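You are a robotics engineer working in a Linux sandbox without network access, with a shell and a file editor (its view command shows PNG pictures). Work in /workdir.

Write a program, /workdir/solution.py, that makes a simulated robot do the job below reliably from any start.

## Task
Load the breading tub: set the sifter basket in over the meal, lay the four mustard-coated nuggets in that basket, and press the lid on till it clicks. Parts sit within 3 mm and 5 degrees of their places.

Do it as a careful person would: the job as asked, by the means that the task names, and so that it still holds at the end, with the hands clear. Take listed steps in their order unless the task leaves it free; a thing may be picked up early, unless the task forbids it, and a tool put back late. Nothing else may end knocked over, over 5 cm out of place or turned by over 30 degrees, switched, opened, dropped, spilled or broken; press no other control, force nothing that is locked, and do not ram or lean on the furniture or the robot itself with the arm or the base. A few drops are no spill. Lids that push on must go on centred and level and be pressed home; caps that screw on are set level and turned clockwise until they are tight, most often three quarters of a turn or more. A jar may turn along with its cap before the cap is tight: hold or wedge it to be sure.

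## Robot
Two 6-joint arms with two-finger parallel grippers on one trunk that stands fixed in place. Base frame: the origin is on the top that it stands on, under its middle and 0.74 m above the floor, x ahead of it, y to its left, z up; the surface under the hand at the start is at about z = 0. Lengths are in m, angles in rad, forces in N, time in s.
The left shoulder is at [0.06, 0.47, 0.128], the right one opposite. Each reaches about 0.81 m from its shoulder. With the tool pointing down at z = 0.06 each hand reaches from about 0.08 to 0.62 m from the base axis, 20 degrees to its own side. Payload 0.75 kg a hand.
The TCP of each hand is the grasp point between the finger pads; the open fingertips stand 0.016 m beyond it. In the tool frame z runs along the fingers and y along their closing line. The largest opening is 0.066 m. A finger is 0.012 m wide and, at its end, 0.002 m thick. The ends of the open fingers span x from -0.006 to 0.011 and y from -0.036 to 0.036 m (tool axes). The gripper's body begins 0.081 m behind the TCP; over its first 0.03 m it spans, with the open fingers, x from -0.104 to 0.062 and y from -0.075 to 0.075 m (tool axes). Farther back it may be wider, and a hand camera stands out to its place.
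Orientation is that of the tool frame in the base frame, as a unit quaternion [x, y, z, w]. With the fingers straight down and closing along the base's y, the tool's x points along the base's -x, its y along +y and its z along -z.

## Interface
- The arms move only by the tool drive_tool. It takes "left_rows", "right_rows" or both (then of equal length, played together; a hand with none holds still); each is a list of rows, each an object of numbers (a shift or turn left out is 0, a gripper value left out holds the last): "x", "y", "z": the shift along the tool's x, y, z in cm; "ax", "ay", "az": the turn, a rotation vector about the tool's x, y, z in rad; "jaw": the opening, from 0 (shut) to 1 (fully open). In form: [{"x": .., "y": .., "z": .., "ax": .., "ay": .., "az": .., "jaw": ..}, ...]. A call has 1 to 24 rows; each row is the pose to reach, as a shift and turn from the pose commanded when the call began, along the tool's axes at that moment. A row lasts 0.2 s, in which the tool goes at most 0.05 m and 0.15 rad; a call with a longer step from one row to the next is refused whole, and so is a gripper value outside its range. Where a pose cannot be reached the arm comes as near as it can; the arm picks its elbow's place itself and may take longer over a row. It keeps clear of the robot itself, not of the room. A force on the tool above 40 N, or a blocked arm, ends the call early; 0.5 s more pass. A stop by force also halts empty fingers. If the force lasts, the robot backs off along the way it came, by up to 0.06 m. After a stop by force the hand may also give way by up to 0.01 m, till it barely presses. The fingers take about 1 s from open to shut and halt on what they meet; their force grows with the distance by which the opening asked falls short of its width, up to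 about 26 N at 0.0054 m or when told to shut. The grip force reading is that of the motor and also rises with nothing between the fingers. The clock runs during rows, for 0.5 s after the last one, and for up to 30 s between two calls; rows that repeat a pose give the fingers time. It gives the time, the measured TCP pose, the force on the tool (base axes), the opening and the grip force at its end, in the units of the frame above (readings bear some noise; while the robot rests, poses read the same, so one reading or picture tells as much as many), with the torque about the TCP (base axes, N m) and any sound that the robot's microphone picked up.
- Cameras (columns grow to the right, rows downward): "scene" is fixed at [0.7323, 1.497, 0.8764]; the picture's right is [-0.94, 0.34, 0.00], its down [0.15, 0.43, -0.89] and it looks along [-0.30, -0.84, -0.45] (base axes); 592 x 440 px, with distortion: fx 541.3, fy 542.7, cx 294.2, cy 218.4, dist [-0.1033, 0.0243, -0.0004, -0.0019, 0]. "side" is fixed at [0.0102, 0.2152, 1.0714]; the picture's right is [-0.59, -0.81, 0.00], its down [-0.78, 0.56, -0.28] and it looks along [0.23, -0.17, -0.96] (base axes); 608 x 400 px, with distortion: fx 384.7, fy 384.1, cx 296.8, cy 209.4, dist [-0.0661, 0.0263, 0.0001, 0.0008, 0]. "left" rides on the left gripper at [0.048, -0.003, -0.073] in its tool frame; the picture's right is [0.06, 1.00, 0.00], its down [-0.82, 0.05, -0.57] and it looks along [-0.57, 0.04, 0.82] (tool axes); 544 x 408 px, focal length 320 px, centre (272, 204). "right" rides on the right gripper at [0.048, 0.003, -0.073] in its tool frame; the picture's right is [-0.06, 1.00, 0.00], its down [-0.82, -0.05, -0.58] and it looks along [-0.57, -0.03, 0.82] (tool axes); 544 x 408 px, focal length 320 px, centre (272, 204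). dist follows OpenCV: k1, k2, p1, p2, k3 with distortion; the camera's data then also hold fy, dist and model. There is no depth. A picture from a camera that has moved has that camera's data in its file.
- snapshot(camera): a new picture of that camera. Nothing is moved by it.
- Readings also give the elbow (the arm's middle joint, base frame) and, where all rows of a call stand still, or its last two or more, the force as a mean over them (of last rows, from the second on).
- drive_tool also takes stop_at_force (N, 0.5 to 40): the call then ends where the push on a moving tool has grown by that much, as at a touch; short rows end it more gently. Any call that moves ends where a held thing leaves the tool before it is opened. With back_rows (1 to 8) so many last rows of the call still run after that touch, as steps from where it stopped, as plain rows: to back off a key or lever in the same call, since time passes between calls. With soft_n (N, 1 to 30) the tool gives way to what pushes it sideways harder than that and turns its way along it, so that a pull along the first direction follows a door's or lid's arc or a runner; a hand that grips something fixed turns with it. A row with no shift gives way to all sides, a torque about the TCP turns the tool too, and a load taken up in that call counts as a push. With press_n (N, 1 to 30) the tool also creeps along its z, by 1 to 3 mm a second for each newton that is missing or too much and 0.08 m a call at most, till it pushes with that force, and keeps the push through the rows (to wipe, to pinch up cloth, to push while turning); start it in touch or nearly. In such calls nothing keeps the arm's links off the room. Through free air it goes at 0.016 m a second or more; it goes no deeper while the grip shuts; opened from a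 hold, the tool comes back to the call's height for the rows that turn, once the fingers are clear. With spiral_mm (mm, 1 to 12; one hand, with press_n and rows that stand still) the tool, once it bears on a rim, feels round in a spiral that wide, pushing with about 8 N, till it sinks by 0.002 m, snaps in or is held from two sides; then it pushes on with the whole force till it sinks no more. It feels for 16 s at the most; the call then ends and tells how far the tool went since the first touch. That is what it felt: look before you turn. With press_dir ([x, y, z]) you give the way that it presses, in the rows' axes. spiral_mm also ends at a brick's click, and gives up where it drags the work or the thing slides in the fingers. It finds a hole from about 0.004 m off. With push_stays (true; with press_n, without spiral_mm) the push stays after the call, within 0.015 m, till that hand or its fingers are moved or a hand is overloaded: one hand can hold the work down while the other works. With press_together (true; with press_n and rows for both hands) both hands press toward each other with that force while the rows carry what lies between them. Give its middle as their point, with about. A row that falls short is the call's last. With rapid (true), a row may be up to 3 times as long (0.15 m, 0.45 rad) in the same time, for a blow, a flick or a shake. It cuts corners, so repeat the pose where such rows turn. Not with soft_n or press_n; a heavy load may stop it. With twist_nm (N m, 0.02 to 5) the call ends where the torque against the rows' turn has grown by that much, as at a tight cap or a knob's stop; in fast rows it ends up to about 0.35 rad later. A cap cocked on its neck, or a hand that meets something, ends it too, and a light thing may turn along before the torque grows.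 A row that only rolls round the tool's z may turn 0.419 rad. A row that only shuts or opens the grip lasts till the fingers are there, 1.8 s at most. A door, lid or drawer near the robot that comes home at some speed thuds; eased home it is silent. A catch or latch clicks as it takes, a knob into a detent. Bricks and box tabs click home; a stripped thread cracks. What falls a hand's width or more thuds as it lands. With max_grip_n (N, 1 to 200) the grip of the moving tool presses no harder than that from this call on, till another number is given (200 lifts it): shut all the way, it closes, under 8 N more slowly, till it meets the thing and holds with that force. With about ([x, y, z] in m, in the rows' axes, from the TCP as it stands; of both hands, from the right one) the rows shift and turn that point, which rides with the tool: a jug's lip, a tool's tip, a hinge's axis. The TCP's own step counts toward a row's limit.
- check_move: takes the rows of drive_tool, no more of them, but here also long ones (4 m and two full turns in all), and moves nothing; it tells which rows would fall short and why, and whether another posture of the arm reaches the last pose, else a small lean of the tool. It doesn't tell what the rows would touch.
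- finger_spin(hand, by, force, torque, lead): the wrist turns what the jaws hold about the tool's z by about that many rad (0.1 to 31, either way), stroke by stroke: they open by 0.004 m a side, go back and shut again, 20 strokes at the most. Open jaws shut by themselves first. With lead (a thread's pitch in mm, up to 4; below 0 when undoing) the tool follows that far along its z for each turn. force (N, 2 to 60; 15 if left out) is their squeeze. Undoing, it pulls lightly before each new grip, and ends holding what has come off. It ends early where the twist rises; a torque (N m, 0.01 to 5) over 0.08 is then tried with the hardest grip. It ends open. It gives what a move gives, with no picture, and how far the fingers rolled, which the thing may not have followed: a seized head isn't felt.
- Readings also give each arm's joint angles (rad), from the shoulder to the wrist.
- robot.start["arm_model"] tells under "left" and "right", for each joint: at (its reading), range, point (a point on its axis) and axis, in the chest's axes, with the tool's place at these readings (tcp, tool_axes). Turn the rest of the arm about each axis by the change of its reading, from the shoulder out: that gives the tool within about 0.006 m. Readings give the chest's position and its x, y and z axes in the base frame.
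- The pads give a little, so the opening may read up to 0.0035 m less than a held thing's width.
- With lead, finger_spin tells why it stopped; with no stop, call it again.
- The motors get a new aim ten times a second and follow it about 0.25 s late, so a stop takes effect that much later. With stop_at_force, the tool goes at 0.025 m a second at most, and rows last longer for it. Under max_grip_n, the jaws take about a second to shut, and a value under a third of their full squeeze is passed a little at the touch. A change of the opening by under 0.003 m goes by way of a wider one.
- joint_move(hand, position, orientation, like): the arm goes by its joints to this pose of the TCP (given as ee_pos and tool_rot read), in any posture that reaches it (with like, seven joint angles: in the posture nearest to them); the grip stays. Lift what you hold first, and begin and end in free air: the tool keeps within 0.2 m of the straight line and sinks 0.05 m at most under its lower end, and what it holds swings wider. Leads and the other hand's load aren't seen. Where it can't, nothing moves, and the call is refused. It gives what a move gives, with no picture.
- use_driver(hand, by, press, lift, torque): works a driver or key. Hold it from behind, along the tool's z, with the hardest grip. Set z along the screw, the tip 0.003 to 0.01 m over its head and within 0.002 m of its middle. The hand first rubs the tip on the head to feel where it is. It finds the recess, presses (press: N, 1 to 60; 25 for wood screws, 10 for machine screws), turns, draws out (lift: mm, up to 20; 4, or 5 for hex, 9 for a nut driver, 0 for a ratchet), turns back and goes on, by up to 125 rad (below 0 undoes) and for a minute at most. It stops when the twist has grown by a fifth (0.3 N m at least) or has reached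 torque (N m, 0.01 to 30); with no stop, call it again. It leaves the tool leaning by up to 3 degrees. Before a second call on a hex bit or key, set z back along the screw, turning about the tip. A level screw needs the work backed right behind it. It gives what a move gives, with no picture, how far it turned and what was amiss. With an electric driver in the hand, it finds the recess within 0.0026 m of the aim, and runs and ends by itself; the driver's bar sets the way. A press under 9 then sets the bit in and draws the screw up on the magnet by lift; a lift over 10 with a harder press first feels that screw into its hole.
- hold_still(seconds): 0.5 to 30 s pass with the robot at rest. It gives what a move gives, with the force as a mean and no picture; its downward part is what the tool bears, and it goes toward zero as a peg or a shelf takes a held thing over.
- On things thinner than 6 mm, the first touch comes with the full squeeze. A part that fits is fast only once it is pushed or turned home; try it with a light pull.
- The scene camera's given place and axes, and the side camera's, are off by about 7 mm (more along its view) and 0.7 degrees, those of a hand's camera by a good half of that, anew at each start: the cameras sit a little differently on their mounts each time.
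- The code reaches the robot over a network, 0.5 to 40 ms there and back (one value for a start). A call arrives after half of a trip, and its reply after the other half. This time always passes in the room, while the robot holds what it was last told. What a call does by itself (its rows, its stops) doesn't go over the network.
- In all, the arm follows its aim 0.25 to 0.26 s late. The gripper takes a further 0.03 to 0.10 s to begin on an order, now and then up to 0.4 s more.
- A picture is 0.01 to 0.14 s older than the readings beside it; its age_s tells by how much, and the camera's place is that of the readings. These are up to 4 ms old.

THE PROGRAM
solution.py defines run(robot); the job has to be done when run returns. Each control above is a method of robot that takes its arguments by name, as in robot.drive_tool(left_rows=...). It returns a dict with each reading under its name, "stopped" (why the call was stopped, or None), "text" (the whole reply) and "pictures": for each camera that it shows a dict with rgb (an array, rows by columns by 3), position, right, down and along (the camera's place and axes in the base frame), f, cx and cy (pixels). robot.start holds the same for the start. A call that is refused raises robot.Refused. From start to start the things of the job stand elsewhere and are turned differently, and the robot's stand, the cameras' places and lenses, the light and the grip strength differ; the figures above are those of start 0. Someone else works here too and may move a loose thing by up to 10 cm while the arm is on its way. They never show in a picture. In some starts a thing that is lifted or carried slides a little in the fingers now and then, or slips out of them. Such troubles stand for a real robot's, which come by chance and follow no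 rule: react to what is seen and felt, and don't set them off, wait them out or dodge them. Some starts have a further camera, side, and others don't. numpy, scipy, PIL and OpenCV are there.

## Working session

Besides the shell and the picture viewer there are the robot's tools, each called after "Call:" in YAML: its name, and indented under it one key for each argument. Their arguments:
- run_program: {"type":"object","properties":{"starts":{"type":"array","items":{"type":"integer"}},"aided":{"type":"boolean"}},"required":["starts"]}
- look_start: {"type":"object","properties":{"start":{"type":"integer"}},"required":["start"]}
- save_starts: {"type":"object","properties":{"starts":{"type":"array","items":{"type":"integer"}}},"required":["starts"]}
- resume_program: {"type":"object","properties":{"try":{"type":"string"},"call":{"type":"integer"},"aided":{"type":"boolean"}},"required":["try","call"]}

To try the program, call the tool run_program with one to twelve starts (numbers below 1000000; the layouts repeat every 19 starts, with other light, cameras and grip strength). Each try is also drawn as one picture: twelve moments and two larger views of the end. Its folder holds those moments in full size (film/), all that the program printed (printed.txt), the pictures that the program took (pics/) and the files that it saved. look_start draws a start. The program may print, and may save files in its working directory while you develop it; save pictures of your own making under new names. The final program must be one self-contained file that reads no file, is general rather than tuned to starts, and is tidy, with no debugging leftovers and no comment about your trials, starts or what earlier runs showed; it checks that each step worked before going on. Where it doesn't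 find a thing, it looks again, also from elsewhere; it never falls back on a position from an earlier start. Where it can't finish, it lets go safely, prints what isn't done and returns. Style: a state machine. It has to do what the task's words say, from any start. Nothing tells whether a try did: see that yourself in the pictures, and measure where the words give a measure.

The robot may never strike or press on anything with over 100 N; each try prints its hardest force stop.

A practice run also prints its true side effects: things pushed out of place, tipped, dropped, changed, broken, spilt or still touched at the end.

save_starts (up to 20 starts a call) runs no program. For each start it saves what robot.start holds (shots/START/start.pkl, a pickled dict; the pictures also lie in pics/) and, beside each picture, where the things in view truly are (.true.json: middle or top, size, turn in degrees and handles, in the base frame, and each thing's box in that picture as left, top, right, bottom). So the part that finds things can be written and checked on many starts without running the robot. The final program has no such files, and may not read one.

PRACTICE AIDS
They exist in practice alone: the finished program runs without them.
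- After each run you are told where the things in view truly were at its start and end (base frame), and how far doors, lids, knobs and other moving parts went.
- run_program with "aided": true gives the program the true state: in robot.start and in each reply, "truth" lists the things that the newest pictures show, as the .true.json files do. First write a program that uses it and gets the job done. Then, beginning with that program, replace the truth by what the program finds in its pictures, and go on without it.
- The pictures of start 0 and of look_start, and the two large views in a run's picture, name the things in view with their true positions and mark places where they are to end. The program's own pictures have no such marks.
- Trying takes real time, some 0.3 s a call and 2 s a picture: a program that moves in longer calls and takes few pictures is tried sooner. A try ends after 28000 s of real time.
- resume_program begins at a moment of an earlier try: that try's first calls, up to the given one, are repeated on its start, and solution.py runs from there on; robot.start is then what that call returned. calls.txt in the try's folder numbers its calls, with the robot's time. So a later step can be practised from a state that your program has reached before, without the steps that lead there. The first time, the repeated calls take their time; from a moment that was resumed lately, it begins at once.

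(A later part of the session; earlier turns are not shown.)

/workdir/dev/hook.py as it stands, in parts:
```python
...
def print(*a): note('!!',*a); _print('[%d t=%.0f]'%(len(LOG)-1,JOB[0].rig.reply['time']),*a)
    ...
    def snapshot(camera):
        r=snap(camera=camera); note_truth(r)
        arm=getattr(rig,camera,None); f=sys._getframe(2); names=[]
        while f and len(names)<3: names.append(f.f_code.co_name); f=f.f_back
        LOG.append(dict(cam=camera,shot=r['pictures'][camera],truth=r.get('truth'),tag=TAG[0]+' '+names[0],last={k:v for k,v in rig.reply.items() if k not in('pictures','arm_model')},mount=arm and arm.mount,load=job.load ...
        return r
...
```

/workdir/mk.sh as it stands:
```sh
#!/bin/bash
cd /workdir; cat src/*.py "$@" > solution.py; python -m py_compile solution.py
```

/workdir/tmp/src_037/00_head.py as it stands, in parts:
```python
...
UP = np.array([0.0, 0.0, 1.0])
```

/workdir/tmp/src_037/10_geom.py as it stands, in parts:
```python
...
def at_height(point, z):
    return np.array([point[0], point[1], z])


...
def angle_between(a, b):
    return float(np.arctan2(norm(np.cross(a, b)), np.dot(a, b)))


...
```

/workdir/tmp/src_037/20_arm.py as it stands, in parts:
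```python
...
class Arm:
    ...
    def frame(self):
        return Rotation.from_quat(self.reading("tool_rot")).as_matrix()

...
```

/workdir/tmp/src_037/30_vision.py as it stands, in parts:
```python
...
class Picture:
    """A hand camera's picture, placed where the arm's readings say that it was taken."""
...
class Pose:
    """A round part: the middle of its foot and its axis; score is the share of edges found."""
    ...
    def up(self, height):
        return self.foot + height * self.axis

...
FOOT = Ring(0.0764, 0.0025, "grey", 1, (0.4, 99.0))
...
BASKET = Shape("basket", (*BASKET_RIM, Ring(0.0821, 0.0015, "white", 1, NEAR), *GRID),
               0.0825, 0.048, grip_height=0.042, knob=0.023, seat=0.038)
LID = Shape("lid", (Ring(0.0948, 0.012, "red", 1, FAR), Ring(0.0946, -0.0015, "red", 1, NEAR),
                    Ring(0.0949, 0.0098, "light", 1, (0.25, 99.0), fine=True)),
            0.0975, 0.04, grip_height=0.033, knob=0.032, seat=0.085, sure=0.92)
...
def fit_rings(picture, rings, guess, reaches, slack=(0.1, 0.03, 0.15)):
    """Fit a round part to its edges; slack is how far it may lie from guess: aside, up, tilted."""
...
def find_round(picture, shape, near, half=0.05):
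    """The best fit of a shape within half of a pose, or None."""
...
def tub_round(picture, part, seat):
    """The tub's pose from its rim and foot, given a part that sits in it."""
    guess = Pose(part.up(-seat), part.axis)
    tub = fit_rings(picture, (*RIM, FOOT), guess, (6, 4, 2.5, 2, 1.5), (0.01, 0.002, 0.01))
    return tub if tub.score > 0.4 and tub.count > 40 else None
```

```bash
cd /workdir; export OMP_NUM_THREADS=1; cat > solution.py <<'E'
def run(robot):
    print(robot.start.get("left_ee_pos"), robot.start.get("left_wrist_force"))
    r = robot.snapshot(camera="right")
    print([(t["name"][-6:], t["centre"], t["tilt"]) for t in r.get("truth") or [] if "tub" in t["name"] and "leaf" not in t["name"] or "basket" in t["name"]])
E
cat > dev/q10.py <<'E'
exec(open('/workdir/dev/lib.py').read())
def load(run,n):
    shot=json.load(open(f'runs/{run}/pics/{n}.json')); shot={k:(np.array(v) if isinstance(v,list) else v) for k,v in shot.items()}
    shot['rgb']=cv2.imread(f'runs/{run}/pics/{n}.png')[:,:,::-1]
    return Picture(shot)
run='037_start2021'; c=Pose(np.array([.351,.019,.038]))
pic=load(run,'330_left'); b=find_round(pic,BASKET,c,0.06); t=tub_round(pic,b,0.038); shift=at_height((b.foot-t.up(.038))@t.frame,0); print('from above: shift',shift*1000,t.score,t.count,b.score)
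pic=load(run,'350_right'); b=find_round(pic,BASKET,c,0.06); print(b.score,b.count,pic.eye*1000)
t2=tub_round(pic,b,0.038); print('from the side: shift',t2 and ((b.foot-t2.up(.038))@t2.frame*1000,t2.score))
tub=Pose(b.foot-b.frame@(0.038*UP+shift),b.axis); last=Pose(tub.up(.12),tub.axis)
w=fit_rings(pic,[FOOT],tub,(2.5,2,1.5),(0.01,1e-4,1e-4)); print('watched',w.count,(w.foot-tub.foot)*1000)
for n in (353,355,357,359,361,363,366,368,370):
    pic=load(run,f'{n}_right'); p=find_round(pic,LID,last,0.05); last=p
    f=fit_rings(pic,[FOOT],w,(4,2.5,2,1.5),(0.01,1e-4,1e-4))
    print(n,(p.foot-tub.foot)@tub.frame*1000,'foot drift',(f.foot-w.foot)*1000,f.count,'tilt %.1f'%np.degrees(angle_between(p.axis,tub.axis)),'s %.2f'%p.score)
E
python3 dev/q10.py
```

```text
from above: shift [1.5 0.1 0. ] 0.7733333333333333 116 0.865296803652968
0.7793522267206477 385 [ 214.7 -206.   310.6]
from the side: shift (array([ 1.8,  0.5, -0.9]), 0.4470588235294118)
watched 27 [ 0.2 -0.2  0. ]
353 [ 12.2  -4.8 129.2] foot drift [-0.  -0.7  0. ] 27 tilt 2.2 s 0.89
355 [  1.2   0.5 105.6] foot drift [-0.1 -0.8  0. ] 27 tilt 0.4 s 0.96
357 [  0.1   1.1 100.3] foot drift [-0.1 -0.8  0. ] 27 tilt 0.2 s 0.97
359 [ -0.4  -2.8 101.4] foot drift [-0.1 -0.7  0. ] 27 tilt 0.2 s 0.96
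361 [  2.4   0.  100. ] foot drift [-0.1 -0.4  0. ] 27 tilt 0.1 s 0.96
363 [ -0.6  -1.8 102.4] foot drift [-0.1 -0.4  0. ] 27 tilt 0.2 s 0.96
366 [ -0.   -0.9 102.4] foot drift [-0.1 -0.3  0. ] 27 tilt 0.2 s 0.96
368 [ 0.1 -0.4 98.2] foot drift [-0.1 -0.3  0. ] 27 tilt 0.2 s 0.95
370 [ 2.2 -1.4 85.3] foot drift [-0.1 -0.3  0. ] 27 tilt 0.3 s 0.95
```

Call:
resume_program:
  try: "037_start2021"
  call: 325
  aided: true

```text
start 2021: the program ran to its end; ended at 456 s after 1 calls; force stops 0; side effects: breader lid is still touched; breader lid does not stay where it was left; picture: runs/043_start2021/film.png
truly, at the start (base frame, m): breading tub middle [0.351, 0.019, 0.046], turned -80.0 degrees; sifter basket middle [0.336, 0.231, 0.032], turned 177.0 degrees; mustard-coated catfish nugget middle [0.348, -0.208, 0.016], turned 32.0 degrees; mustard-coated catfish nugget middle [0.15, -0.121, 0.011], turned 46.0 degrees; mustard-coated catfish nugget middle [0.236, -0.319, 0.011], turned -175.0 degrees; mustard-coated catfish nugget middle [0.49, -0.232, 0.011], turned -180.0 degrees; breading tub lid middle [0.315, 0.483, 0.028], turned -111.0 degrees; square glass dish middle [0.355, -0.255, 0.014], turned -90.0 degrees; breading tub leaflet middle [0.601, 0.097, 0.133], turned -97.0 degrees; green drying board middle [0.342, 0.359, 0.004], turned -92.0 degrees
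truly, at the end (base frame, m): breading tub middle [0.351, 0.019, 0.046], turned -80.0 degrees; sifter basket middle [0.352, 0.018, 0.062], turned 162.0 degrees; mustard-coated catfish nugget middle [0.366, -0.015, 0.053], turned -20.0 degrees; mustard-coated catfish nugget middle [0.34, 0.064, 0.053], turned 4.0 degrees; mustard-coated catfish nugget middle [0.398, 0.035, 0.053], turned -92.0 degrees; mustard-coated catfish nugget middle [0.31, 0.008, 0.053], turned 153.0 degrees; breading tub lid middle [0.354, 0.018, 0.106], turned -171.0 degrees; breading tub leaflet middle [0.601, 0.097, 0.133], turned -97.0 degrees; square glass dish middle [0.355, -0.255, 0.014], turned -90.0 degrees; green drying board middle [0.342, 0.359, 0.004], turned -92.0 degrees
[0.3514, 0.0162, 0.117] [-2.4, 3.1, 2.6]
[('ng tub', [0.351, 0.019, 0.046], 0), ('basket', [0.352, 0.018, 0.062], 0), ('ub lid', [0.354, 0.018, 0.106], 0)]
```

Call:
resume_program:
  try: "037_start2021"
  call: 323
  aided: true

```text
start 2021: the program ran to its end; ended at 454 s after 1 calls; force stops 0; side effects: breader lid is still touched; picture: runs/044_start2021/film.png
truly, at the start (base frame, m): breading tub middle [0.351, 0.019, 0.046], turned -80.0 degrees; sifter basket middle [0.336, 0.231, 0.032], turned 177.0 degrees; mustard-coated catfish nugget middle [0.348, -0.208, 0.016], turned 32.0 degrees; mustard-coated catfish nugget middle [0.15, -0.121, 0.011], turned 46.0 degrees; mustard-coated catfish nugget middle [0.236, -0.319, 0.011], turned -175.0 degrees; mustard-coated catfish nugget middle [0.49, -0.232, 0.011], turned -180.0 degrees; breading tub lid middle [0.315, 0.483, 0.028], turned -111.0 degrees; square glass dish middle [0.355, -0.255, 0.014], turned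 -90.0 degrees; breading tub leaflet middle [0.601, 0.097, 0.133], turned -97.0 degrees; green drying board middle [0.342, 0.359, 0.004], turned -92.0 degrees
truly, at the end (base frame, m): breading tub middle [0.351, 0.019, 0.046], turned -80.0 degrees; sifter basket middle [0.352, 0.018, 0.062], turned 162.0 degrees; mustard-coated catfish nugget middle [0.366, -0.015, 0.053], turned -20.0 degrees; mustard-coated catfish nugget middle [0.34, 0.064, 0.053], turned 4.0 degrees; mustard-coated catfish nugget middle [0.398, 0.035, 0.053], turned -92.0 degrees; mustard-coated catfish nugget middle [0.31, 0.009, 0.053], turned 153.0 degrees; breading tub lid middle [0.352, 0.019, 0.119], turned -171.0 degrees; breading tub leaflet middle [0.601, 0.097, 0.133], turned -97.0 degrees; square glass dish middle [0.355, -0.255, 0.014], turned -90.0 degrees; green drying board middle [0.342, 0.359, 0.004], turned -92.0 degrees
[0.349, 0.0167, 0.1304] [0.0, -0.7, 1.6]
[('ng tub', [0.351, 0.019, 0.046], 0), ('basket', [0.352, 0.018, 0.062], 0), ('ub lid', [0.352, 0.019, 0.119], 1)]
```

```bash
cd /workdir; ./mk.sh; md5sum solution.py; python3 - <<'E'
import glob,re
for f in sorted(glob.glob('runs/0[23]*/trace.txt')):
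    t=open(f).read()
    if 'PRESS_LID' not in t: continue
    seen=[(list(map(float,m[0].split())),m[1],m[2]) for m in re.findall(r'lid seen \[([^\]]*)\] tilt (\S+) \S+ true \[([^\]]*)\]',t)]
    low=[s for s in seen if s[0][2]<91]
    p=t[t.index('PRESS_LID'):]
    fs=[float(m.split()[2]) for m in re.findall(r'press \[[^\]]*\] \[([^\]]*)\]',p)]
    if len(low)>1: print(f[5:-10],len(seen),' | '.join('%s t%s (%s)'%(s[0],s[1],' '.join(s[2].split())) for s in low))
    print('   ',f[5:-10],'first %.0f max %.0f'%(fs[0],max(fs)),len(fs),end=';') if 0 else None
E
python3 - <<'E'
import glob,re
o=[]
for f in sorted(glob.glob('/workdir/runs/0[23]*/trace.txt')):
    t=open(f).read()
    if 'PRESS_LID' not in t: continue
    p=t[t.index('PRESS_LID'):]
    fs=[float(m.split()[2]) for m in re.findall(r'press \[[^\]]*\] \[([^\]]*)\]',p)]
    o.append((round(max(fs)),round(fs[0])))
print(sorted(o))
E
```

```text
5565a845729bb7b41bed97e281db7907  solution.py
026_start93 6 [-1.2, -0.7, 87.2] t2.4 (-2. -2. 85.) | [-0.8, -1.1, 86.8] t2.4 (-2. -1. 84.)
027_start101 6 [-0.0, -2.4, 87.5] t2.0 (-1. -3. 88.) | [0.8, -1.6, 86.7] t2.2 (0. -3. 87.)
029_start121 7 [1.2, 3.3, 89.6] t0.7 (2. 2. 88.) | [-0.7, 0.1, 85.5] t0.3 (0. -1. 85.)
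029_start131 11 [0.4, -2.0, 88.8] t1.8 (0. -3. 85.) | [0.6, -0.7, 86.8] t2.1 (0. -1. 83.)
030_start138 16 [-3.0, -3.9, 88.5] t0.2 (-1. -3. 88.) | [-3.0, -3.9, 88.6] t0.2 (-2. -3. 88.) | [-2.2, -3.1, 88.4] t0.4 (-1. -2. 87.) | [-2.4, -2.4, 85.4] t0.3 (0. -1. 84.)
[(13, 11), (17, 10), (19, 0), (19, 8), (20, 4), (20, 4), (20, 6), (20, 6), (20, 6), (20, 6), (20, 10), (21, 6), (21, 6), (21, 6), (21, 7), (21, 8), (21, 8), (21, 9), (21, 10), (21, 11), (22, 2), (22, 7), (22, 8), (22, 8), (22, 8), (22, 10), (22, 11), (23, 6), (23, 6), (23, 8), (23, 8), (23, 9), (23, 10), (23, 11), (23, 12), (24, 6), (24, 6), (24, 12), (25, 6), (25, 11), (26, 7), (27, 11), (31, 5)]
```

```bash
cd /workdir && md5sum solution.py && ls && cat src/50_job.py
```

```text
5565a845729bb7b41bed97e281db7907  solution.py
__pycache__
dev
mk.sh
mkf.sh
mont.py
pics
runs
shots
show.py
solution.py
src
src_old
start0
tmp
trace.txt


# ---------------------------------------------------------------- the job

NUGGETS = 4
CARRY_Z = 0.16  # a hand this high passes over everything, with its load
DISH_FLOOR = 0.005
OFF_CENTRE = (0.0013, np.inf, np.inf, 0.0021, 0.0025)  # the basket may stay so far off, by the nuggets in it
WORK_X = 0.62  # no hand reaches a nugget farther ahead
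LOOKOUTS = ((0.26, -0.34), (0.26, -0.46), (0.34, -0.22), (0.3, 0.06), (0.14, -0.3), (0.46, -0.3), (0.22, -0.5),
            (0.34, -0.5), (0.14, 0.14), (0.46, -0.06), (0.34, 0.22), (0.26, 0.5), (0.22, 0.38))  # cover the table
FIRST_LOOK = {TUB: (0.28, -0.08), BASKET: (0.28, 0.16), LID: (0.32, 0.42), DISH: LOOKOUTS[0]}  # searches begin here


class State(Enum):
    GET_READY = auto()
    ASSESS = auto()
    TAKE_BASKET = auto()
    SET_BASKET = auto()
    TAKE_NUGGET = auto()
    TAKE_LEANING_NUGGET = auto()
    LAY_NUGGET = auto()
    TAKE_LID = auto()
    SET_LID = auto()
    PRESS_LID = auto()
    HAND_OVER = auto()
    PUT_BACK = auto()
    RECOVER = auto()
    GIVE_UP = auto()
    WITHDRAW = auto()
    END = auto()


@dataclass
class Load:
    """What a hand holds: its middle and its level axes in the tool's axes, and the grip's width."""
    arm: Arm
    kind: object
    middle: np.ndarray
    axes: np.ndarray
    width: float
    origin: np.ndarray  # where it was taken
    setbacks: int = 0
    slides: list = field(default_factory=list)  # how far it seemed to have slid, look by look
    texture: np.ndarray = None  # of the part between the fingers, at the last look

    @property
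    def place(self):
        return self.arm.position + self.arm.frame @ self.middle

    @property
    def held(self):
        return self.arm.width > 0.4 * self.width and self.arm.width < OPENING - 0.002

    def level_frame(self, heading):
        """The tool's axes that hold it level with the camera looking toward heading."""
        return turn(UP * (heading - heading_and_lean(self.axes.T)[0])) @ self.axes.T


class Job:
    """The states of the job; each returns the next one or raises Setback."""

    def __init__(self, robot):
        self.rig = Rig(robot)
        self.load = None
        self.tub = self.dish = None
        self.parts = {}  # basket and lid, as last seen
        self.inside = set()  # those of them that are in or on the tub
        self.laid = []  # nuggets in the basket, from the middle of its foot
        self.loose = []  # nuggets elsewhere
        self.missed = []  # grasps that failed
        self.shift = np.zeros(3)  # the basket from its seat, as measured from above
        self.watched = None  # the tub's foot in the watching hand's view
        self.surveys = Counter()  # how often each lookout was searched for nuggets
        self.settings = Counter()  # how often the basket was set down in the tub, by the nuggets in it
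        self.delivered = 0  # nuggets let go in the basket
        self.table_bare = False  # no loose nugget was found anywhere
        self.visits = Counter()  # of each state
        self.setbacks = Counter()  # by the state in which they came
        self.state = State.GET_READY

    @property
    def swing(self):
        """How far round to look from: each setback in a state makes it look from another side."""
        return (0.0, 0.4, -0.4)[self.setbacks[self.state] % 3]

    # ------------------------------------------------------------ getting about

    def rise(self, arm):
        if arm.position[2] < CARRY_Z - 0.012:
            for z in (min(arm.position[2] + 0.06, CARRY_Z), CARRY_Z):
                arm.move(arm.nearest(at_height(arm.position, z), arm.frame), speed=0.1)

    def travel(self, arm, position, frame):
        """Up, across and down."""
        self.rise(arm)
        if position[2] < CARRY_Z - 0.012:
            arm.move(arm.nearest(at_height(position, CARRY_Z), frame), frame)
        arm.move(position, frame)

    def park(self, arm):
        heading = -0.15 * np.sign(arm.shoulder[1])
        loaded = self.load and self.load.arm is arm
        frame = self.load.level_frame(heading) if loaded else tool_frame(heading)
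        position = arm.nearest(at_height(arm.shoulder + 0.32 * level(heading), CARRY_Z + 0.02), frame)
        if norm(arm.position - position) > 0.03:
            self.travel(arm, position, frame)

    def free_arms(self, point):
        """The empty hands, the nearer to point first."""
        arms = [arm for arm in self.rig.arms if not (self.load and self.load.arm is arm)]
        return sorted(arms, key=lambda arm: apart(arm.shoulder, point))

    def view(self, arms, target, distance, swing=0.0, ahead=0.33):
        """A picture of target from as steeply above as one of the arms can take it, or None."""
        for slant, arm, aside in itertools.product((0.12, 0.25, 0.4, 0.55, 0.7, 0.85), arms, (1.0, 0.5, 0.0)):
            heading = arm.azimuth(target) + aside * swing
            position, frame = vantage(target, distance, slant, heading, ahead)
            hand = position + hand_points(OPENING) @ frame.T
            if (position[2] > CARRY_Z - 0.012 and arm.reaches(position, frame, 0.02)
                    and min(off_robot(hand, arm).min(), off_far_side(hand, np.zeros(3)).min()) > 0.01):
                self.park(self.rig.other(arm))
                self.travel(arm, position, frame)
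                return arm.look()
        return None

    def survey(self, lookouts):
        """Pictures of the table from each lookout, then again from another side."""
        for swing, lookout in itertools.product((0.0, -0.6), lookouts):
            target = at_height(lookout, 0.0)
            picture = self.view(self.free_arms(target), target, 0.37, swing, 0.36)
            if picture:
                yield picture, target, 0.27

    def search(self, shape, last, distance):
        """Pictures, each with the point that it is aimed at and the reach of the search round that:
        of where a part last was, then of everywhere."""
        for swing, farther in ((self.swing, 0.0), (0.5 - self.swing, 0.07)) if last is not None else ():
            picture = self.view(self.free_arms(last), last, distance + farther, swing)
            if picture:
                yield picture, at_height(last, 0.0), 0.13
        first = FIRST_LOOK[shape] if last is None else last
        yield from self.survey(sorted((first, *LOOKOUTS), key=lambda lookout: apart(lookout, first)))

    # ------------------------------------------------------------ looking at things

    def read_tub(self, picture, near, half):
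        """Find the tub in a picture from above and note what is in it; returns whether it was found."""
        for shape in sorted((TUB, BASKET, LID), key=lambda shape: shape not in (self.inside or {TUB})):
            pose = find_round(picture, shape, Pose(near + shape.seat * UP), half)
            if pose is None or pose.foot[2] < 0.6 * shape.seat and shape is not TUB:
                continue
            self.tub = Pose(pose.up(-shape.seat), pose.axis)
            if shape is TUB:
                self.inside, self.laid = set(), []
                return True
            self.parts[shape] = pose
            self.inside = {BASKET} if shape is BASKET else self.inside | {LID}
            if abs(self.tub.foot[2]) > 0.025 or pose.tilt > 0.15:
                self.tub = Pose(at_height(self.tub.foot, 0.0))
            elif shape is BASKET:
                self.tub = tub_round(picture, pose, shape.seat) or self.tub
                self.shift = (pose.foot - self.tub.up(shape.seat)) @ self.tub.frame
                nuggets = self.nuggets_in(picture, pose)
                self.laid = self.laid if self.load and len(nuggets) < len(self.laid) else nuggets
            return True
        return False

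    @staticmethod
    def nuggets_in(picture, basket):
        own = picture.seen_from(basket.foot, basket.frame)
        nuggets = find_nuggets(own, BASKET_FLOOR * UP, 0.085, smears=False)
        return [nugget for nugget in nuggets if norm(nugget.foot[:2]) < 0.085]

    def nuggets_outside(self, picture, centre, half):
        """The nuggets in a picture that are on the table or in the dish."""
        nuggets = find_nuggets(picture, at_height(centre, DISH_FLOOR / 2), half)
        sights = [picture.on_plane(picture.project(nugget.foot + NUGGET.height * UP), 0.052) for nugget in nuggets]
        return [nugget for nugget, sight in zip(nuggets, sights)
                if apart(sight, self.tub.foot) > 0.085 and nugget.foot[0] < WORK_X]

    def note_loose(self, nuggets):
        self.loose = nuggets + [old for old in self.loose if all(apart(old.foot, new.foot) > 0.04 for new in nuggets)]

    @property
    def basket_seated(self):
        basket = self.parts[BASKET]
        rise = basket.foot[2] - self.tub.up(BASKET.seat)[2]
        return abs(rise) < 0.008 and angle_between(basket.axis, self.tub.axis) < 0.08

    @property
    def basket_centred(self):
        count = NUGGETS if self.basket_full else len(self.laid)
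        return norm(self.shift[:2]) < OFF_CENTRE[count] + 0.0002 * self.settings[len(self.laid)]

    @property
    def basket_full(self):
        return len(self.laid) >= NUGGETS or self.delivered >= NUGGETS and self.table_bare

    def room(self, arm, target, nuggets=()):
        """A function that gives the clearance of points from the things on the table."""
        cylinders = [(self.tub.foot, RIM_OUTER + 0.006, RIM_Z + 0.004)] if apart(self.tub.foot, target) > 0.05 else []
        cylinders += [(pose.foot, shape.radius + 0.006, shape.height) for shape, pose in self.parts.items()
                      if shape not in self.inside and apart(pose.foot, target) > 0.05]

        def clearance(points):
            return np.min([off_robot(points, arm) + 0.004, off_far_side(points, target) + 0.004,
                           *(off_cylinder(points, *cylinder) for cylinder in cylinders),
                           *(off_nugget(points, nugget) for nugget in nuggets),
                           *([off_dish(points, self.dish, target)] if self.dish else [])], axis=0)
        return clearance

    def room_round(self, arm, nugget, others):
        """The same for a nugget that is to be taken, wherever it lies."""
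        if nugget.foot[2] < BASKET.seat:
            return self.room(arm, nugget.foot, others)
        foot, wall = at_height(self.parts[BASKET].foot, BASKET.seat), at_height(self.tub.foot, 0.0)
        return lambda points: off_basket(points, foot, wall, others)

    # ------------------------------------------------------------ states: deciding

    def get_ready(self):
        for arm in self.rig.arms:
            arm.reset_aim()
            arm.look()
            self.park(arm)
        return State.ASSESS

    def find_tub(self):
        """Look into the tub from close above."""
        for _ in range(3):
            last = at_height(self.tub.foot, 0.05) if self.tub else None
            if not any(self.read_tub(*sight) for sight in self.search(TUB, last, 0.25)):
                break
            if last is not None and apart(last, self.tub.foot) < 0.04:
                return
        raise Setback("the tub isn't to be seen")

    def assess(self):
        """Choose the next step from what is in the tub."""
        self.find_tub()
        if LID in self.inside and self.rig.clicked:
            return State.WITHDRAW
        self.rig.clicked = False
        if LID in self.inside:
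            self.inside.remove(LID)
            return State.TAKE_LID
        if BASKET in self.inside and not self.basket_seated:
            self.inside.remove(BASKET)
        leaning_nugget = any(overhang(nugget) > 0.005 for nugget in self.laid)
        if BASKET in self.inside and leaning_nugget and self.visits[State.TAKE_LEANING_NUGGET] < 4:
            return State.TAKE_LEANING_NUGGET
        if BASKET not in self.inside or not self.basket_centred:
            return State.TAKE_BASKET
        return State.TAKE_LID if self.basket_full else State.TAKE_NUGGET

    # ------------------------------------------------------------ states: basket and lid

    def lean_at_tub(self, arm, shape):
        """The least lean with which this arm can bring the part into the tub, or None."""
        outward = arm.azimuth(self.tub.foot)
        for spare, lean in itertools.product((0.05, 0.03, 0.016), np.arange(0.2, 0.66, 0.05)):
            if all(arm.reaches(at_height(self.tub.foot, z + shape.grip_height), leaning(outward, lean), spare)
                   for z in (shape.seat, 0.11)):
                return lean
        return None

    def knob_grasp(self, arm, shape, knob, lean):
        """Tool axes with this lean for taking a knob, or None."""
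        room = self.room(arm, knob)
        for swing in sorted(np.arange(-2.4, 2.5, 0.4) * np.sign(arm.shoulder[1]) - 0.01, key=abs):
            frame = leaning(arm.azimuth(knob) + swing, lean)
            if (arm.reaches(knob, frame, 0.02) and arm.reaches(knob - 0.14 * frame[:, 2], frame, 0.02)
                    and room(knob + hand_points(OPENING) @ frame.T).min() > 0.008):
                return frame
        return None

    def locate(self, shape):
        """Look for the basket or the lid."""
        last = self.parts.pop(shape, None)
        for picture, near, half in self.search(shape, last and last.foot, 0.34):
            pose = find_round(picture, shape, Pose(near), half + 0.08)
            if pose:
                self.parts[shape] = pose
                return pose
        raise Setback(f"the {shape.name} isn't to be seen")

    def take_round(self, shape):
        pose = self.parts[shape] if shape in self.inside else self.locate(shape)
        knob = pose.up(shape.grip_height)
        ways = [(arm, self.lean_at_tub(arm, shape)) for arm in self.free_arms(knob)]
        ways = [way for way in ways if way[1]] + [(arm, lean) for arm, _ in ways for lean in (0.2, 0.5, -0.2)]
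        for arm, lean in ways:
            frame = self.knob_grasp(arm, shape, knob, lean)
            if frame is not None:
                break
        else:
            raise Setback(f"neither hand can reach the {shape.name}")
        if shape in self.inside:
            self.watch_tub(arm, frame)
        else:
            self.park(self.rig.other(arm))
        self.travel(arm, knob - 0.14 * frame[:, 2], frame)
        sightings = []
        for distance in (0.07, 0.035):
            pose = find_round(arm.look(), shape, pose, 0.1)
            if pose is None or apart(pose.up(shape.grip_height), knob) > 0.04:
                raise Setback(f"the {shape.name} isn't where it was")
            self.parts[shape], knob = pose, pose.up(shape.grip_height)
            sightings.append(knob)
            arm.move(knob - distance * frame[:, 2], frame, speed=0.1)
        knob = knob + np.clip(sightings[1] - sightings[0], -0.008, 0.008)
        arm.move(knob - 0.025 * frame[:, 2], frame, speed=0.06, jaw=shape.knob + 0.028, within=0.0025)
< truncated lines 331-493 >
...ey=lambda nugget: apart(nugget.foot, last))
                self.dish = self.dish and refit_dish(picture, self.dish, nuggets[0].foot)
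                for nugget in nuggets:
                    nugget.foot[2] = DISH_FLOOR if self.dish and beyond_rim(nugget.foot, self.dish) < 0 else 0.0
                self.note_loose(nuggets)
                return nuggets

    def choose_grasp(self, nugget, others):
        """The cheapest grasp that an arm can make, by preference an arm that also reaches the tub."""
        choices = []
        for arm in self.rig.arms:
            if apart(arm.shoulder, nugget.foot) < 0.7:
                extra = max(apart(arm.shoulder, self.tub.foot) - 0.57, 0) * 400
                for way in nugget_grasps(arm, nugget, self.room_round(arm, nugget, others)):
                    way.cost += extra + 6 * sum(way.resembles(failed) for failed in self.missed)
                    choices.append((arm, way))
        refused = -np.inf  # the most room from the robot that has proved too little
        for arm, way in sorted(choices, key=lambda choice: choice[1].cost):
            poses = [(way.back(0.12), way.frame), (way.back(-0.004), way.frame)]
            if way.clearance < -0.008 or not all(arm.reaches(*pose, 0.02) for pose in poses):
                continue
            margin = off_robot(way.position + hand_points(OPENING)[20:] @ way.frame.T, arm).min()
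            if margin > 0.04 or margin > refused + 0.001 and arm.allows(poses):
                return arm, way
            refused = max(refused, margin)
        raise Setback("no hand finds room round a nugget")

    def take_nugget(self):
        if not (self.loose and self.dish and apart(self.loose[0].foot, self.dish.foot) > 0.3):
            self.look_over_dish()
        nuggets = self.next_nugget()
        self.table_bare = not nuggets
        if self.table_bare:
            return State.ASSESS if self.basket_full else State.GIVE_UP
        self.loose.append(self.loose.pop(0))  # its turn comes last, should this try fail
        self.grasp_nugget(*nuggets)
        nugget = self.loose.pop()
        if self.load:
            return State.LAY_NUGGET
        self.loose.insert(0, nugget)
        return State.TAKE_NUGGET

    def take_leaning_nugget(self):
        """Take up a nugget that leans on the basket's side or post, to lay it flat."""
        self.laid.sort(key=overhang, reverse=True)
        foot = at_height(self.parts[BASKET].foot, BASKET.seat)
        nuggets = [Spot(foot + nugget.foot, nugget.heading, nugget.score) for nugget in self.laid]
        beyond = max(apart(nuggets[0].foot, foot) - 0.058, 0.0)  # it stands higher, so it looks farther out
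        nuggets[0].foot += 0.005 * UP - beyond * level(bearing(self.laid[0].foot))
        self.grasp_nugget(*nuggets)
        if not self.load:
            return State.ASSESS
        self.laid.pop(0)
        self.delivered -= 1
        return State.LAY_NUGGET

    def grasp_nugget(self, nugget, *others):
        """Take a nugget across; where there is no room for that, only slide it to where there is."""
        arm, grasp = self.choose_grasp(nugget, others)
        self.missed.append(grasp)
        self.park(self.rig.other(arm))
        self.travel(arm, grasp.back(0.12), grasp.frame)
        seen, position, frame = self.close_in(arm, nugget, grasp)
        if arm.lower(position, frame) > 0.009:
            raise Setback("the fingers met something on their way round the nugget")
        end_to_end = abs(grasp.frame[:, 1] @ level(nugget.heading)) > 0.7
        arm.grip(0, max_grip_n=6 if end_to_end else 12)
        if not (0.045 < arm.width < 0.063 if end_to_end else 0.017 < arm.width < 0.045):
            raise Setback("the fingers missed the nugget")
        hand, room = grasp.position + hand_points(grasp.opening) @ grasp.frame.T, self.room_round(arm, nugget, others)
        if end_to_end:  # held so, it would slip out if lifted
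            nugget.foot = nugget.foot + self.slide(arm, roomier_shifts(nugget, hand, room))
            arm.grip(OPENING)
            return self.rise(arm)
        if arm.width > 0.029:  # a narrower grip is on its tapered end and may not hold
            self.missed.pop()
        heading = heading_and_lean(frame)[0]
        heading += np.pi * (abs(wrap(seen.heading - heading)) > np.pi / 2)
        middle = frame.T @ (seen.foot + NUGGET.height * UP - arm.position) * [1, 0, 1]
        self.load = Load(arm, NUGGET, middle, frame.T @ turn(UP * heading), arm.width, seen.foot)
        if nugget.foot[2] < DISH_FLOOR:
            self.slide(arm, freeing_shifts(nugget, hand, room))

    @staticmethod
    def close_in(arm, nugget, grasp):
        """Come down on a nugget in two looks; returns it and the grasp's pose, corrected by what they show."""
        seen = None
        for distance, opening in ((0.048, None), (0.028, grasp.opening)):
            found = find_nuggets(arm.look(), (seen or nugget).foot, 0.014 if seen else 0.03,
                                 seen and seen.heading, smears=nugget.foot[2] == DISH_FLOOR)
            turned = wrap(2 * (found[0].heading - nugget.heading)) / 2 if found else np.inf
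            if abs(turned) > 0.3:
                raise Setback("the nugget isn't where it was")
            drift = np.clip(0.65 * (found[0].foot - seen.foot), -0.005, 0.005) if seen else 0.0
            seen = Spot(found[0].foot + drift, found[0].heading, found[0].score)
            position = seen.foot + turn(UP * turned) @ (grasp.position - nugget.foot)
            frame = turn(UP * turned) @ grasp.frame
            arm.move(position - distance * frame[:, 2], frame, speed=0.08, jaw=opening, within=opening and 0.0012)
        return seen, position, frame

    @staticmethod
    def slide(arm, shifts):
        """Slide what the hand holds along the table by the first shift that the arm can make; returns that."""
        for shift in shifts:
            goal = arm.position + shift
            if abs(goal[1]) < 0.57 and arm.reaches(goal, arm.frame) and arm.allows([(goal, arm.frame)]):
                arm.move(goal + 0.001 * UP, speed=0.04)
                return shift
        return np.zeros(3)

    def look_past_nugget(self):
        """A picture with the held nugget left out; notes whether that has slid in the fingers.

        Mustard behind the nugget can pass for a slide, so the least one counts while its texture stays."""
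        load, arm = self.load, self.load.arm
        if not load.held:
            raise Setback("the nugget has slipped out")
        picture = arm.look()
        own = picture.seen_from(load.place, arm.frame @ load.axes)
        found = find_nuggets(own, -NUGGET.height * UP, 0.02, heading=0.0, smears=False)
        before, texture = min(load.slides, key=abs, default=0.0), picture.between_fingers()
        if load.slides and np.corrcoef(texture, load.texture)[0, 1] < 0.45:
            load.slides = []
        load.slides.append(before + found[0].foot[0] if found else 0.0)
        slide = np.array([min(load.slides, key=abs) - before, 0.0, 0.0])
        load.middle, load.texture = load.middle + load.axes @ slide * [1, 0, 1], texture
        own.hide(slide + np.r_[NUGGET.points(20, -0.004) + 0.006 * UP, NUGGET.points(20, -0.002) - 0.002 * UP])
        return picture

    def choose_place(self, quarters, headings):
        """The cheapest way that the arm has to lay its nugget in one of these quarters, or None."""
        load, arm, basket = self.load, self.load.arm, self.parts[BASKET]
        opening, wall = min(arm.width + 0.011, OPENING), (self.tub.foot - basket.foot) @ basket.frame
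        foot = at_height(basket.foot, BASKET.seat)
        for way in nugget_places((load.middle, load.axes), opening, arm.azimuth(foot), quarters, headings,
                                 self.laid, wall):
            if way.cost < 60 and all(arm.reaches(foot + way.position + z * UP, way.frame, 0.018) for z in (0, 0.07)):
                return way
        return None

    def lay_nugget(self):
        arm = self.load.arm
        self.rise(arm)
        self.look_past_nugget()
        quarters = free_quarters(self.laid, arm.azimuth(self.tub.foot) + np.pi / 4)
        place = self.choose_place(quarters, np.arange(24) * np.pi / 12)
        if place is None:
            return State.HAND_OVER
        self.park(self.rig.other(arm))
        expected = self.parts[BASKET]
        above = at_height(expected.foot, BASKET.seat) + overlook(place, 0.09 + 0.025 * self.load.setbacks)
        self.travel(arm, arm.nearest(above, place.frame), place.frame)
        for rise, find in ((0.053, find_round), (0.0, follow_round)):
            basket = find(self.look_past_nugget(), BASKET, expected)
            if basket is None or apart(basket.foot, expected.foot) > 0.035:
                self.find_tub()
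                raise Setback("the basket isn't where it was")
            self.parts[BASKET], self.tub = basket, Pose(basket.up(-BASKET.seat), basket.axis)
            middle = place.position + place.frame @ self.load.middle
            heading = bearing(place.frame @ self.load.axes[:, 0])
            quarter = quarters[np.abs(wrap(quarters - bearing(middle))).argmin()]
            place = self.choose_place([quarter], [heading]) or place
            foot = arm.position + (basket.foot - arm.position) @ basket.frame  # the tilt seen is the hand's own
            position, frame = foot + place.position, basket.frame @ place.frame
            if rise:
                arm.move(arm.nearest(position + rise * UP, frame), frame, speed=0.08)
                expected = Pose(arm.position + basket.frame @ (foot - arm.position), basket.axis)
        if arm.lower(position, frame) > 0.026:
            raise Setback("the nugget met something on its way into the basket")
        self.delivered += 1
        self.let_go(place.opening)
        return State.ASSESS

    # ------------------------------------------------------------ states: when things go otherwise

    def note_below(self):
        """Expect the load on the table under the hand."""
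        kind, foot = self.load.kind, at_height(self.load.place, 0.0)
        if kind is NUGGET:
            self.note_loose([Spot(foot, 0.0, 1.0)])
            self.delivered += apart(foot, self.tub.foot) < RIM_INNER
        else:
            self.parts[kind] = Pose(foot)
            self.inside.discard(kind)

    def free_patch(self, toward, within):
        """The patch of the table for the load that is nearest to lying within a distance of a point;
        returns it and the hand's pose there."""
        load, arm, patches = self.load, self.load.arm, []
        radius, height = (0.06, NUGGET.height) if load.kind is NUGGET else (load.kind.radius, 0.0)
        room = self.room(arm, np.zeros(3), self.loose)
        for x, y in itertools.product(np.arange(0.12, 0.46, 0.02), np.arange(-0.5, 0.5, 0.02)):
            patch = np.array([x, y, 0.0])
            clear = min(room(patch + 0.005 * UP), beyond_rim(patch, self.dish) if self.dish else 1.0) - radius
            patches.append((max(apart(patch, toward) - within, 0) - 8 * min(clear, 0.025), patch))
        for _, patch in sorted(patches, key=lambda patch: patch[0]):
            frame = load.level_frame(arm.azimuth(patch))
            position = patch + height * UP - frame @ load.middle
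            if arm.reaches(position, frame, 0.02) and arm.reaches(at_height(position, CARRY_Z), frame):
                return patch, position, frame
        raise Setback("there is no room to put the load down")

    def put_down(self, toward, within=0.0):
        """Set the load on a patch of the table that has been seen to be free."""
        arm, seen = self.load.arm, self.load.origin
        for _ in range(4):
            patch, position, frame = self.free_patch(toward, within)
            picture = apart(patch, seen) > 0.03 and self.view(self.free_arms(patch), patch, 0.37)
            if not picture:
                break
            self.note_loose(self.nuggets_outside(picture, patch, 0.2))
            seen = patch
        self.park(self.rig.other(arm))
        self.travel(arm, position + 0.045 * UP, frame)
        arm.lower(position, frame)
        self.note_below()
        self.let_go(min(arm.width + 0.02, OPENING))

    def hand_over(self):
        """This hand doesn't reach the tub: leave the load where the other one can take it."""
        self.put_down(self.rig.other(self.load.arm).shoulder, 0.5)
        return State.ASSESS

    def put_back(self):
        """The load sits badly in the fingers: leave it, to be taken afresh."""
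        self.put_down(self.load.origin)
        return State.ASSESS

    def recover(self):
        """Get both hands into free air, then go on with the load if it is still held."""
        self.rig.call("hold_still", seconds=1.0)
        if self.load and not self.load.held:
            self.note_below()
            self.load = None
        for arm in self.rig.arms:
            loaded = self.load and self.load.arm is arm
            if loaded and self.load.kind in self.inside:
                self.let_go(self.load.width + 0.016)
            elif not loaded and arm.width < OPENING - 0.002:
                arm.grip(min(arm.width + 0.012, OPENING))
            self.rise(arm)
            arm.reset_aim()
            if not (self.load and self.load.arm is arm):
                arm.grip(OPENING)
        if self.load is None:
            return State.ASSESS
        self.load.setbacks += 1
        if self.load.setbacks % 3 == 0:
            return State.PUT_BACK
        return {NUGGET: State.LAY_NUGGET, BASKET: State.SET_BASKET, LID: State.SET_LID}[self.load.kind]

    def give_up(self):
        if self.load and self.load.held:
            self.put_down(self.load.origin)
        return State.WITHDRAW

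    def withdraw(self):
        for arm in self.rig.arms:
            self.park(arm)
        return State.END

    def undone(self):
        steps = (("set the basket in the tub", BASKET in self.inside),
                 (f"lay {NUGGETS - len(self.laid)} more nugget(s) in it", self.basket_full),
                 ("press the lid on", self.rig.clicked))
        return [step for step, done in steps if not done]


def run(robot):
    job = Job(robot)
    while job.state is not State.END:
        job.visits[job.state] += 1
        if job.visits[job.state] > (60 if job.state in (State.ASSESS, State.RECOVER) else 24):
            job.state = State.GIVE_UP
        try:
            job.state = getattr(job, job.state.name.lower())()
        except (Setback, ValueError, LookupError) as setback:
            print(f"{job.state.name}: {setback}")
            job.setbacks[job.state] += 1
            if job.state not in (State.GIVE_UP, State.WITHDRAW):
                job.state = State.RECOVER
            elif job.setbacks[job.state] > 2:
                job.state = State.END
    if job.undone():
        print("Not done:", "; ".join(job.undone()))
```

```bash
cd /workdir && sed -n 325,500p src/50_job.py
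```

```text
        return State.SET_BASKET

    def take_lid(self):
        self.take_round(LID)
        return State.SET_LID

    def post_watcher(self, watcher, holder_hand):
        """Put the free hand where its camera sees the tub from the side, clear of the other hand."""
        target = at_height(self.tub.foot, RIM_Z)
        swings = sorted(np.arange(-3, 4) * 0.2, key=lambda swing: abs(swing - self.swing))
        for distance, swing in itertools.product((0.34, 0.38, 0.3, 0.43), swings):
            position, frame = vantage(target, distance, 0.87, watcher.azimuth(target) + swing, 0.45)
            hand = position + hand_points(OPENING) @ frame.T
            if (watcher.reaches(position, frame, 0.015) and off_robot(hand, watcher).min() > 0.02
                    and np.linalg.norm(hand[:, None] - holder_hand, axis=-1).min() > 0.07):
                return self.travel(watcher, position, frame)
        raise Setback("the free hand finds no place to watch from")

    def watch_tub(self, holder, frame):
        """Find the tub in the view of the hand that will watch the holder come in with these tool axes.

        From the side the clear tub is hard to place, so a basket in it stands for it."""
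        watcher, last = self.rig.other(holder), at_height(self.tub.foot, 0.0)
        shape, shift = (BASKET, at_height(self.shift, 0.0)) if BASKET in self.inside else (TUB, 0.0)
        self.park(holder)
        self.post_watcher(watcher, last + 0.13 * UP + hand_points(0.03) @ frame.T)
        picture = watcher.look()
        pose = find_round(picture, shape, Pose(last + shape.seat * UP), 0.06)
        if pose is None or pose.score < 0.6 or pose.tilt > 0.2 or apart(last, pose.foot) > 0.04:
            self.find_tub()
            raise Setback("the watching hand doesn't see the tub where it was")
        self.tub = Pose(pose.foot - pose.frame @ (shape.seat * UP + shift), pose.axis)
        self.watched = fit_rings(picture, [FOOT], self.tub, (2.5, 2, 1.5), (0.01, 1e-4, 1e-4))

    def bring_to_tub(self):
        """Hold the part over the tub in the other hand's view; returns whether it is in reach."""
        holder = self.load.arm
        frame = self.load.level_frame(holder.azimuth(self.tub.foot))
        if not holder.reaches(at_height(self.tub.foot, 0.105 + self.load.kind.grip_height), frame, 0.006):
            return False
        self.watch_tub(holder, frame)
        self.travel(holder, holder.nearest(at_height(self.tub.foot, CARRY_Z + 0.005), frame), frame)
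        return True

    def servo(self, steps):
        """Lead the held part down through steps of (height of its foot, error allowed) while it is watched.

        A part that tips has caught on something or slid in the fingers; it goes back to the first step."""
        load, holder, shape, tub = self.load, self.load.arm, self.load.kind, self.tub
        step, stuck, touching, error = 0, 0, False, tub.foot[2] * UP
        for tries in range(40):
            picture = self.rig.other(holder).look()
            part = find_round(picture, shape, Pose(load.place + error, tub.axis), 0.05)
            if part is None:
                raise Setback(f"the held {shape.name} isn't to be seen")
            load.axes = holder.frame.T @ aligning(UP, part.axis @ tub.frame)
            load.middle = -shape.grip_height * load.axes[:, 2]
            error = part.foot - load.place
            foot = fit_rings(picture, [FOOT], self.watched, (4, 2.5, 2, 1.5), (0.01, 1e-4, 1e-4))
            if foot.count < 0.5 * self.watched.count:
                raise Setback("the tub has moved")
            origin = tub.foot + foot.foot - self.watched.foot
            offset, tilt = (part.foot - origin) @ tub.frame, angle_between(part.axis, tub.axis)
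            down, centred = offset[2] < steps[step][0] + 0.003, norm(offset[:2]) < steps[step][1] + tries * 2.5e-5
            stuck = stuck + 1 if touching and not down else 0
            if stuck > 3:
                raise Setback(f"the {shape.name} doesn't go down to its seat")
            if tilt > (0.022 + tries * 5e-4 if touching else 0.045):
                step = 0
            elif down and centred and (touching or tilt < 0.02):
                step += 1
                if step == len(steps):
                    return
            levelling = np.eye(3) if touching and step else aligning(part.axis @ tub.frame, UP)
            touching = step == len(steps) - 1
            shift = (origin - part.up(shape.grip_height)) @ tub.frame + (steps[step][0] + shape.grip_height) * UP
            holder.follow(holder.route(holder.position + shift, levelling @ holder.frame, 0.05), touching=touching)
        raise Setback(f"the {shape.name} won't line up with the tub")

    def let_go(self, opening):
        """Open a little, leave upward, then open wide."""
        arm, self.load = self.load.arm, None
        arm.grip(opening)
        self.rise(arm)
        arm.grip(OPENING)

    def set_basket(self):
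        descent = []  # a basket that is in the tub already is only nudged to the middle
        if BASKET not in self.inside:
            if not self.bring_to_tub():
                return State.HAND_OVER
            descent = [(0.106, 0.003), (0.097, 0.002), (0.086, 0.0025), (0.07, 0.003), (0.054, 0.002), (0.046, 0.0012)]
        self.servo([*descent, (0.041, 0.0009), (0.0385, 0.001)])
        self.settings[len(self.laid)] += 1
        self.inside.add(BASKET)
        self.let_go(BASKET.knob + 0.016)
        return State.ASSESS

    def set_lid(self):
        if not self.bring_to_tub():
            return State.HAND_OVER
        self.servo([(0.108, 0.002), (0.101, 0.0012), (0.096, 0.0011), (0.084, 0.0025)])
        self.inside.add(LID)
        self.parts[LID] = Pose(self.tub.up(LID.seat), self.tub.axis)
        return State.PRESS_LID

    def press_lid(self):
        """Push straight down, a little harder each time, till the lid clicks."""
        arm = self.load.arm
        resting, newton, idle = arm.aim, arm.pushing_down(), arm.push
        for push in np.arange(3, 46, 3):
            stopped = arm.drive([arm.aim + newton * 1.5, resting + newton * push, resting + newton * push])
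            if self.rig.clicked or stopped or abs(arm.push - idle) > 33:
                break
        if not stopped:
            arm.drive(list(np.linspace(arm.aim, resting, 7)[1:]))
        if not self.rig.clicked:
            raise Setback("the lid didn't click")
        self.let_go(OPENING)
        return State.ASSESS

    # ------------------------------------------------------------ states: nuggets

    def look_over_dish(self):
        """Find the dish from high above, where all its rim shows, and note the nuggets round it."""
        for _ in range(3):
            last = self.dish and self.dish.foot
            for picture, near, _ in itertools.islice(self.search(DISH, last, 0.37), 5):
                self.note_loose(self.nuggets_outside(picture, near, 0.27))
                dish = find_dish(picture, near, 0.16)
                if dish:
                    self.dish = dish
                    break
            if self.dish is None or last is not None and apart(last, self.dish.foot) < 0.03:
                return

    def next_nugget(self):
        """Look at a loose nugget from close above; returns it and its neighbours, or nothing."""
        pictures = self.survey(sorted(LOOKOUTS, key=self.surveys.__getitem__))
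        while True:
            while not self.loose:
                picture, near, half = next(pictures, (None, None, None))
                if picture is None:
                    return []
                self.surveys[tuple(near[:2])] += 1
                self.note_loose(self.nuggets_outside(picture, near, half))
            last = self.loose.pop(0).foot
            arms, target = self.free_arms(last), at_height(last, 0.0)
            picture = self.view(arms, target, 0.26, self.swing) or self.view(arms, target, 0.35, self.swing)
            nuggets = self.nuggets_outside(picture, last, 0.13) if picture else []
            if nuggets:
                nuggets.sort(key=lambda nugget: apart(nugget.foot, last))
                self.dish = self.dish and refit_dish(picture, self.dish, nuggets[0].foot)
                for nugget in nuggets:
                    nugget.foot[2] = DISH_FLOOR if self.dish and beyond_rim(nugget.foot, self.dish) < 0 else 0.0
                self.note_loose(nuggets)
                return nuggets

    def choose_grasp(self, nugget, others):
        """The cheapest grasp that an arm can make, by preference an arm that also reaches the tub."""
        choices = []
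        for arm in self.rig.arms:
            if apart(arm.shoulder, nugget.foot) < 0.7:
                extra = max(apart(arm.shoulder, self.tub.foot) - 0.57, 0) * 400
                for way in nugget_grasps(arm, nugget, self.room_round(arm, nugget, others)):
                    way.cost += extra + 6 * sum(way.resembles(failed) for failed in self.missed)
                    choices.append((arm, way))
        refused = -np.inf  # the most room from the robot that has proved too little
        for arm, way in sorted(choices, key=lambda choice: choice[1].cost):
            poses = [(way.back(0.12), way.frame), (way.back(-0.004), way.frame)]
            if way.clearance < -0.008 or not all(arm.reaches(*pose, 0.02) for pose in poses):
                continue
            margin = off_robot(way.position + hand_points(OPENING)[20:] @ way.frame.T, arm).min()
            if margin > 0.04 or margin > refused + 0.001 and arm.allows(poses):
                return arm, way
            refused = max(refused, margin)
```

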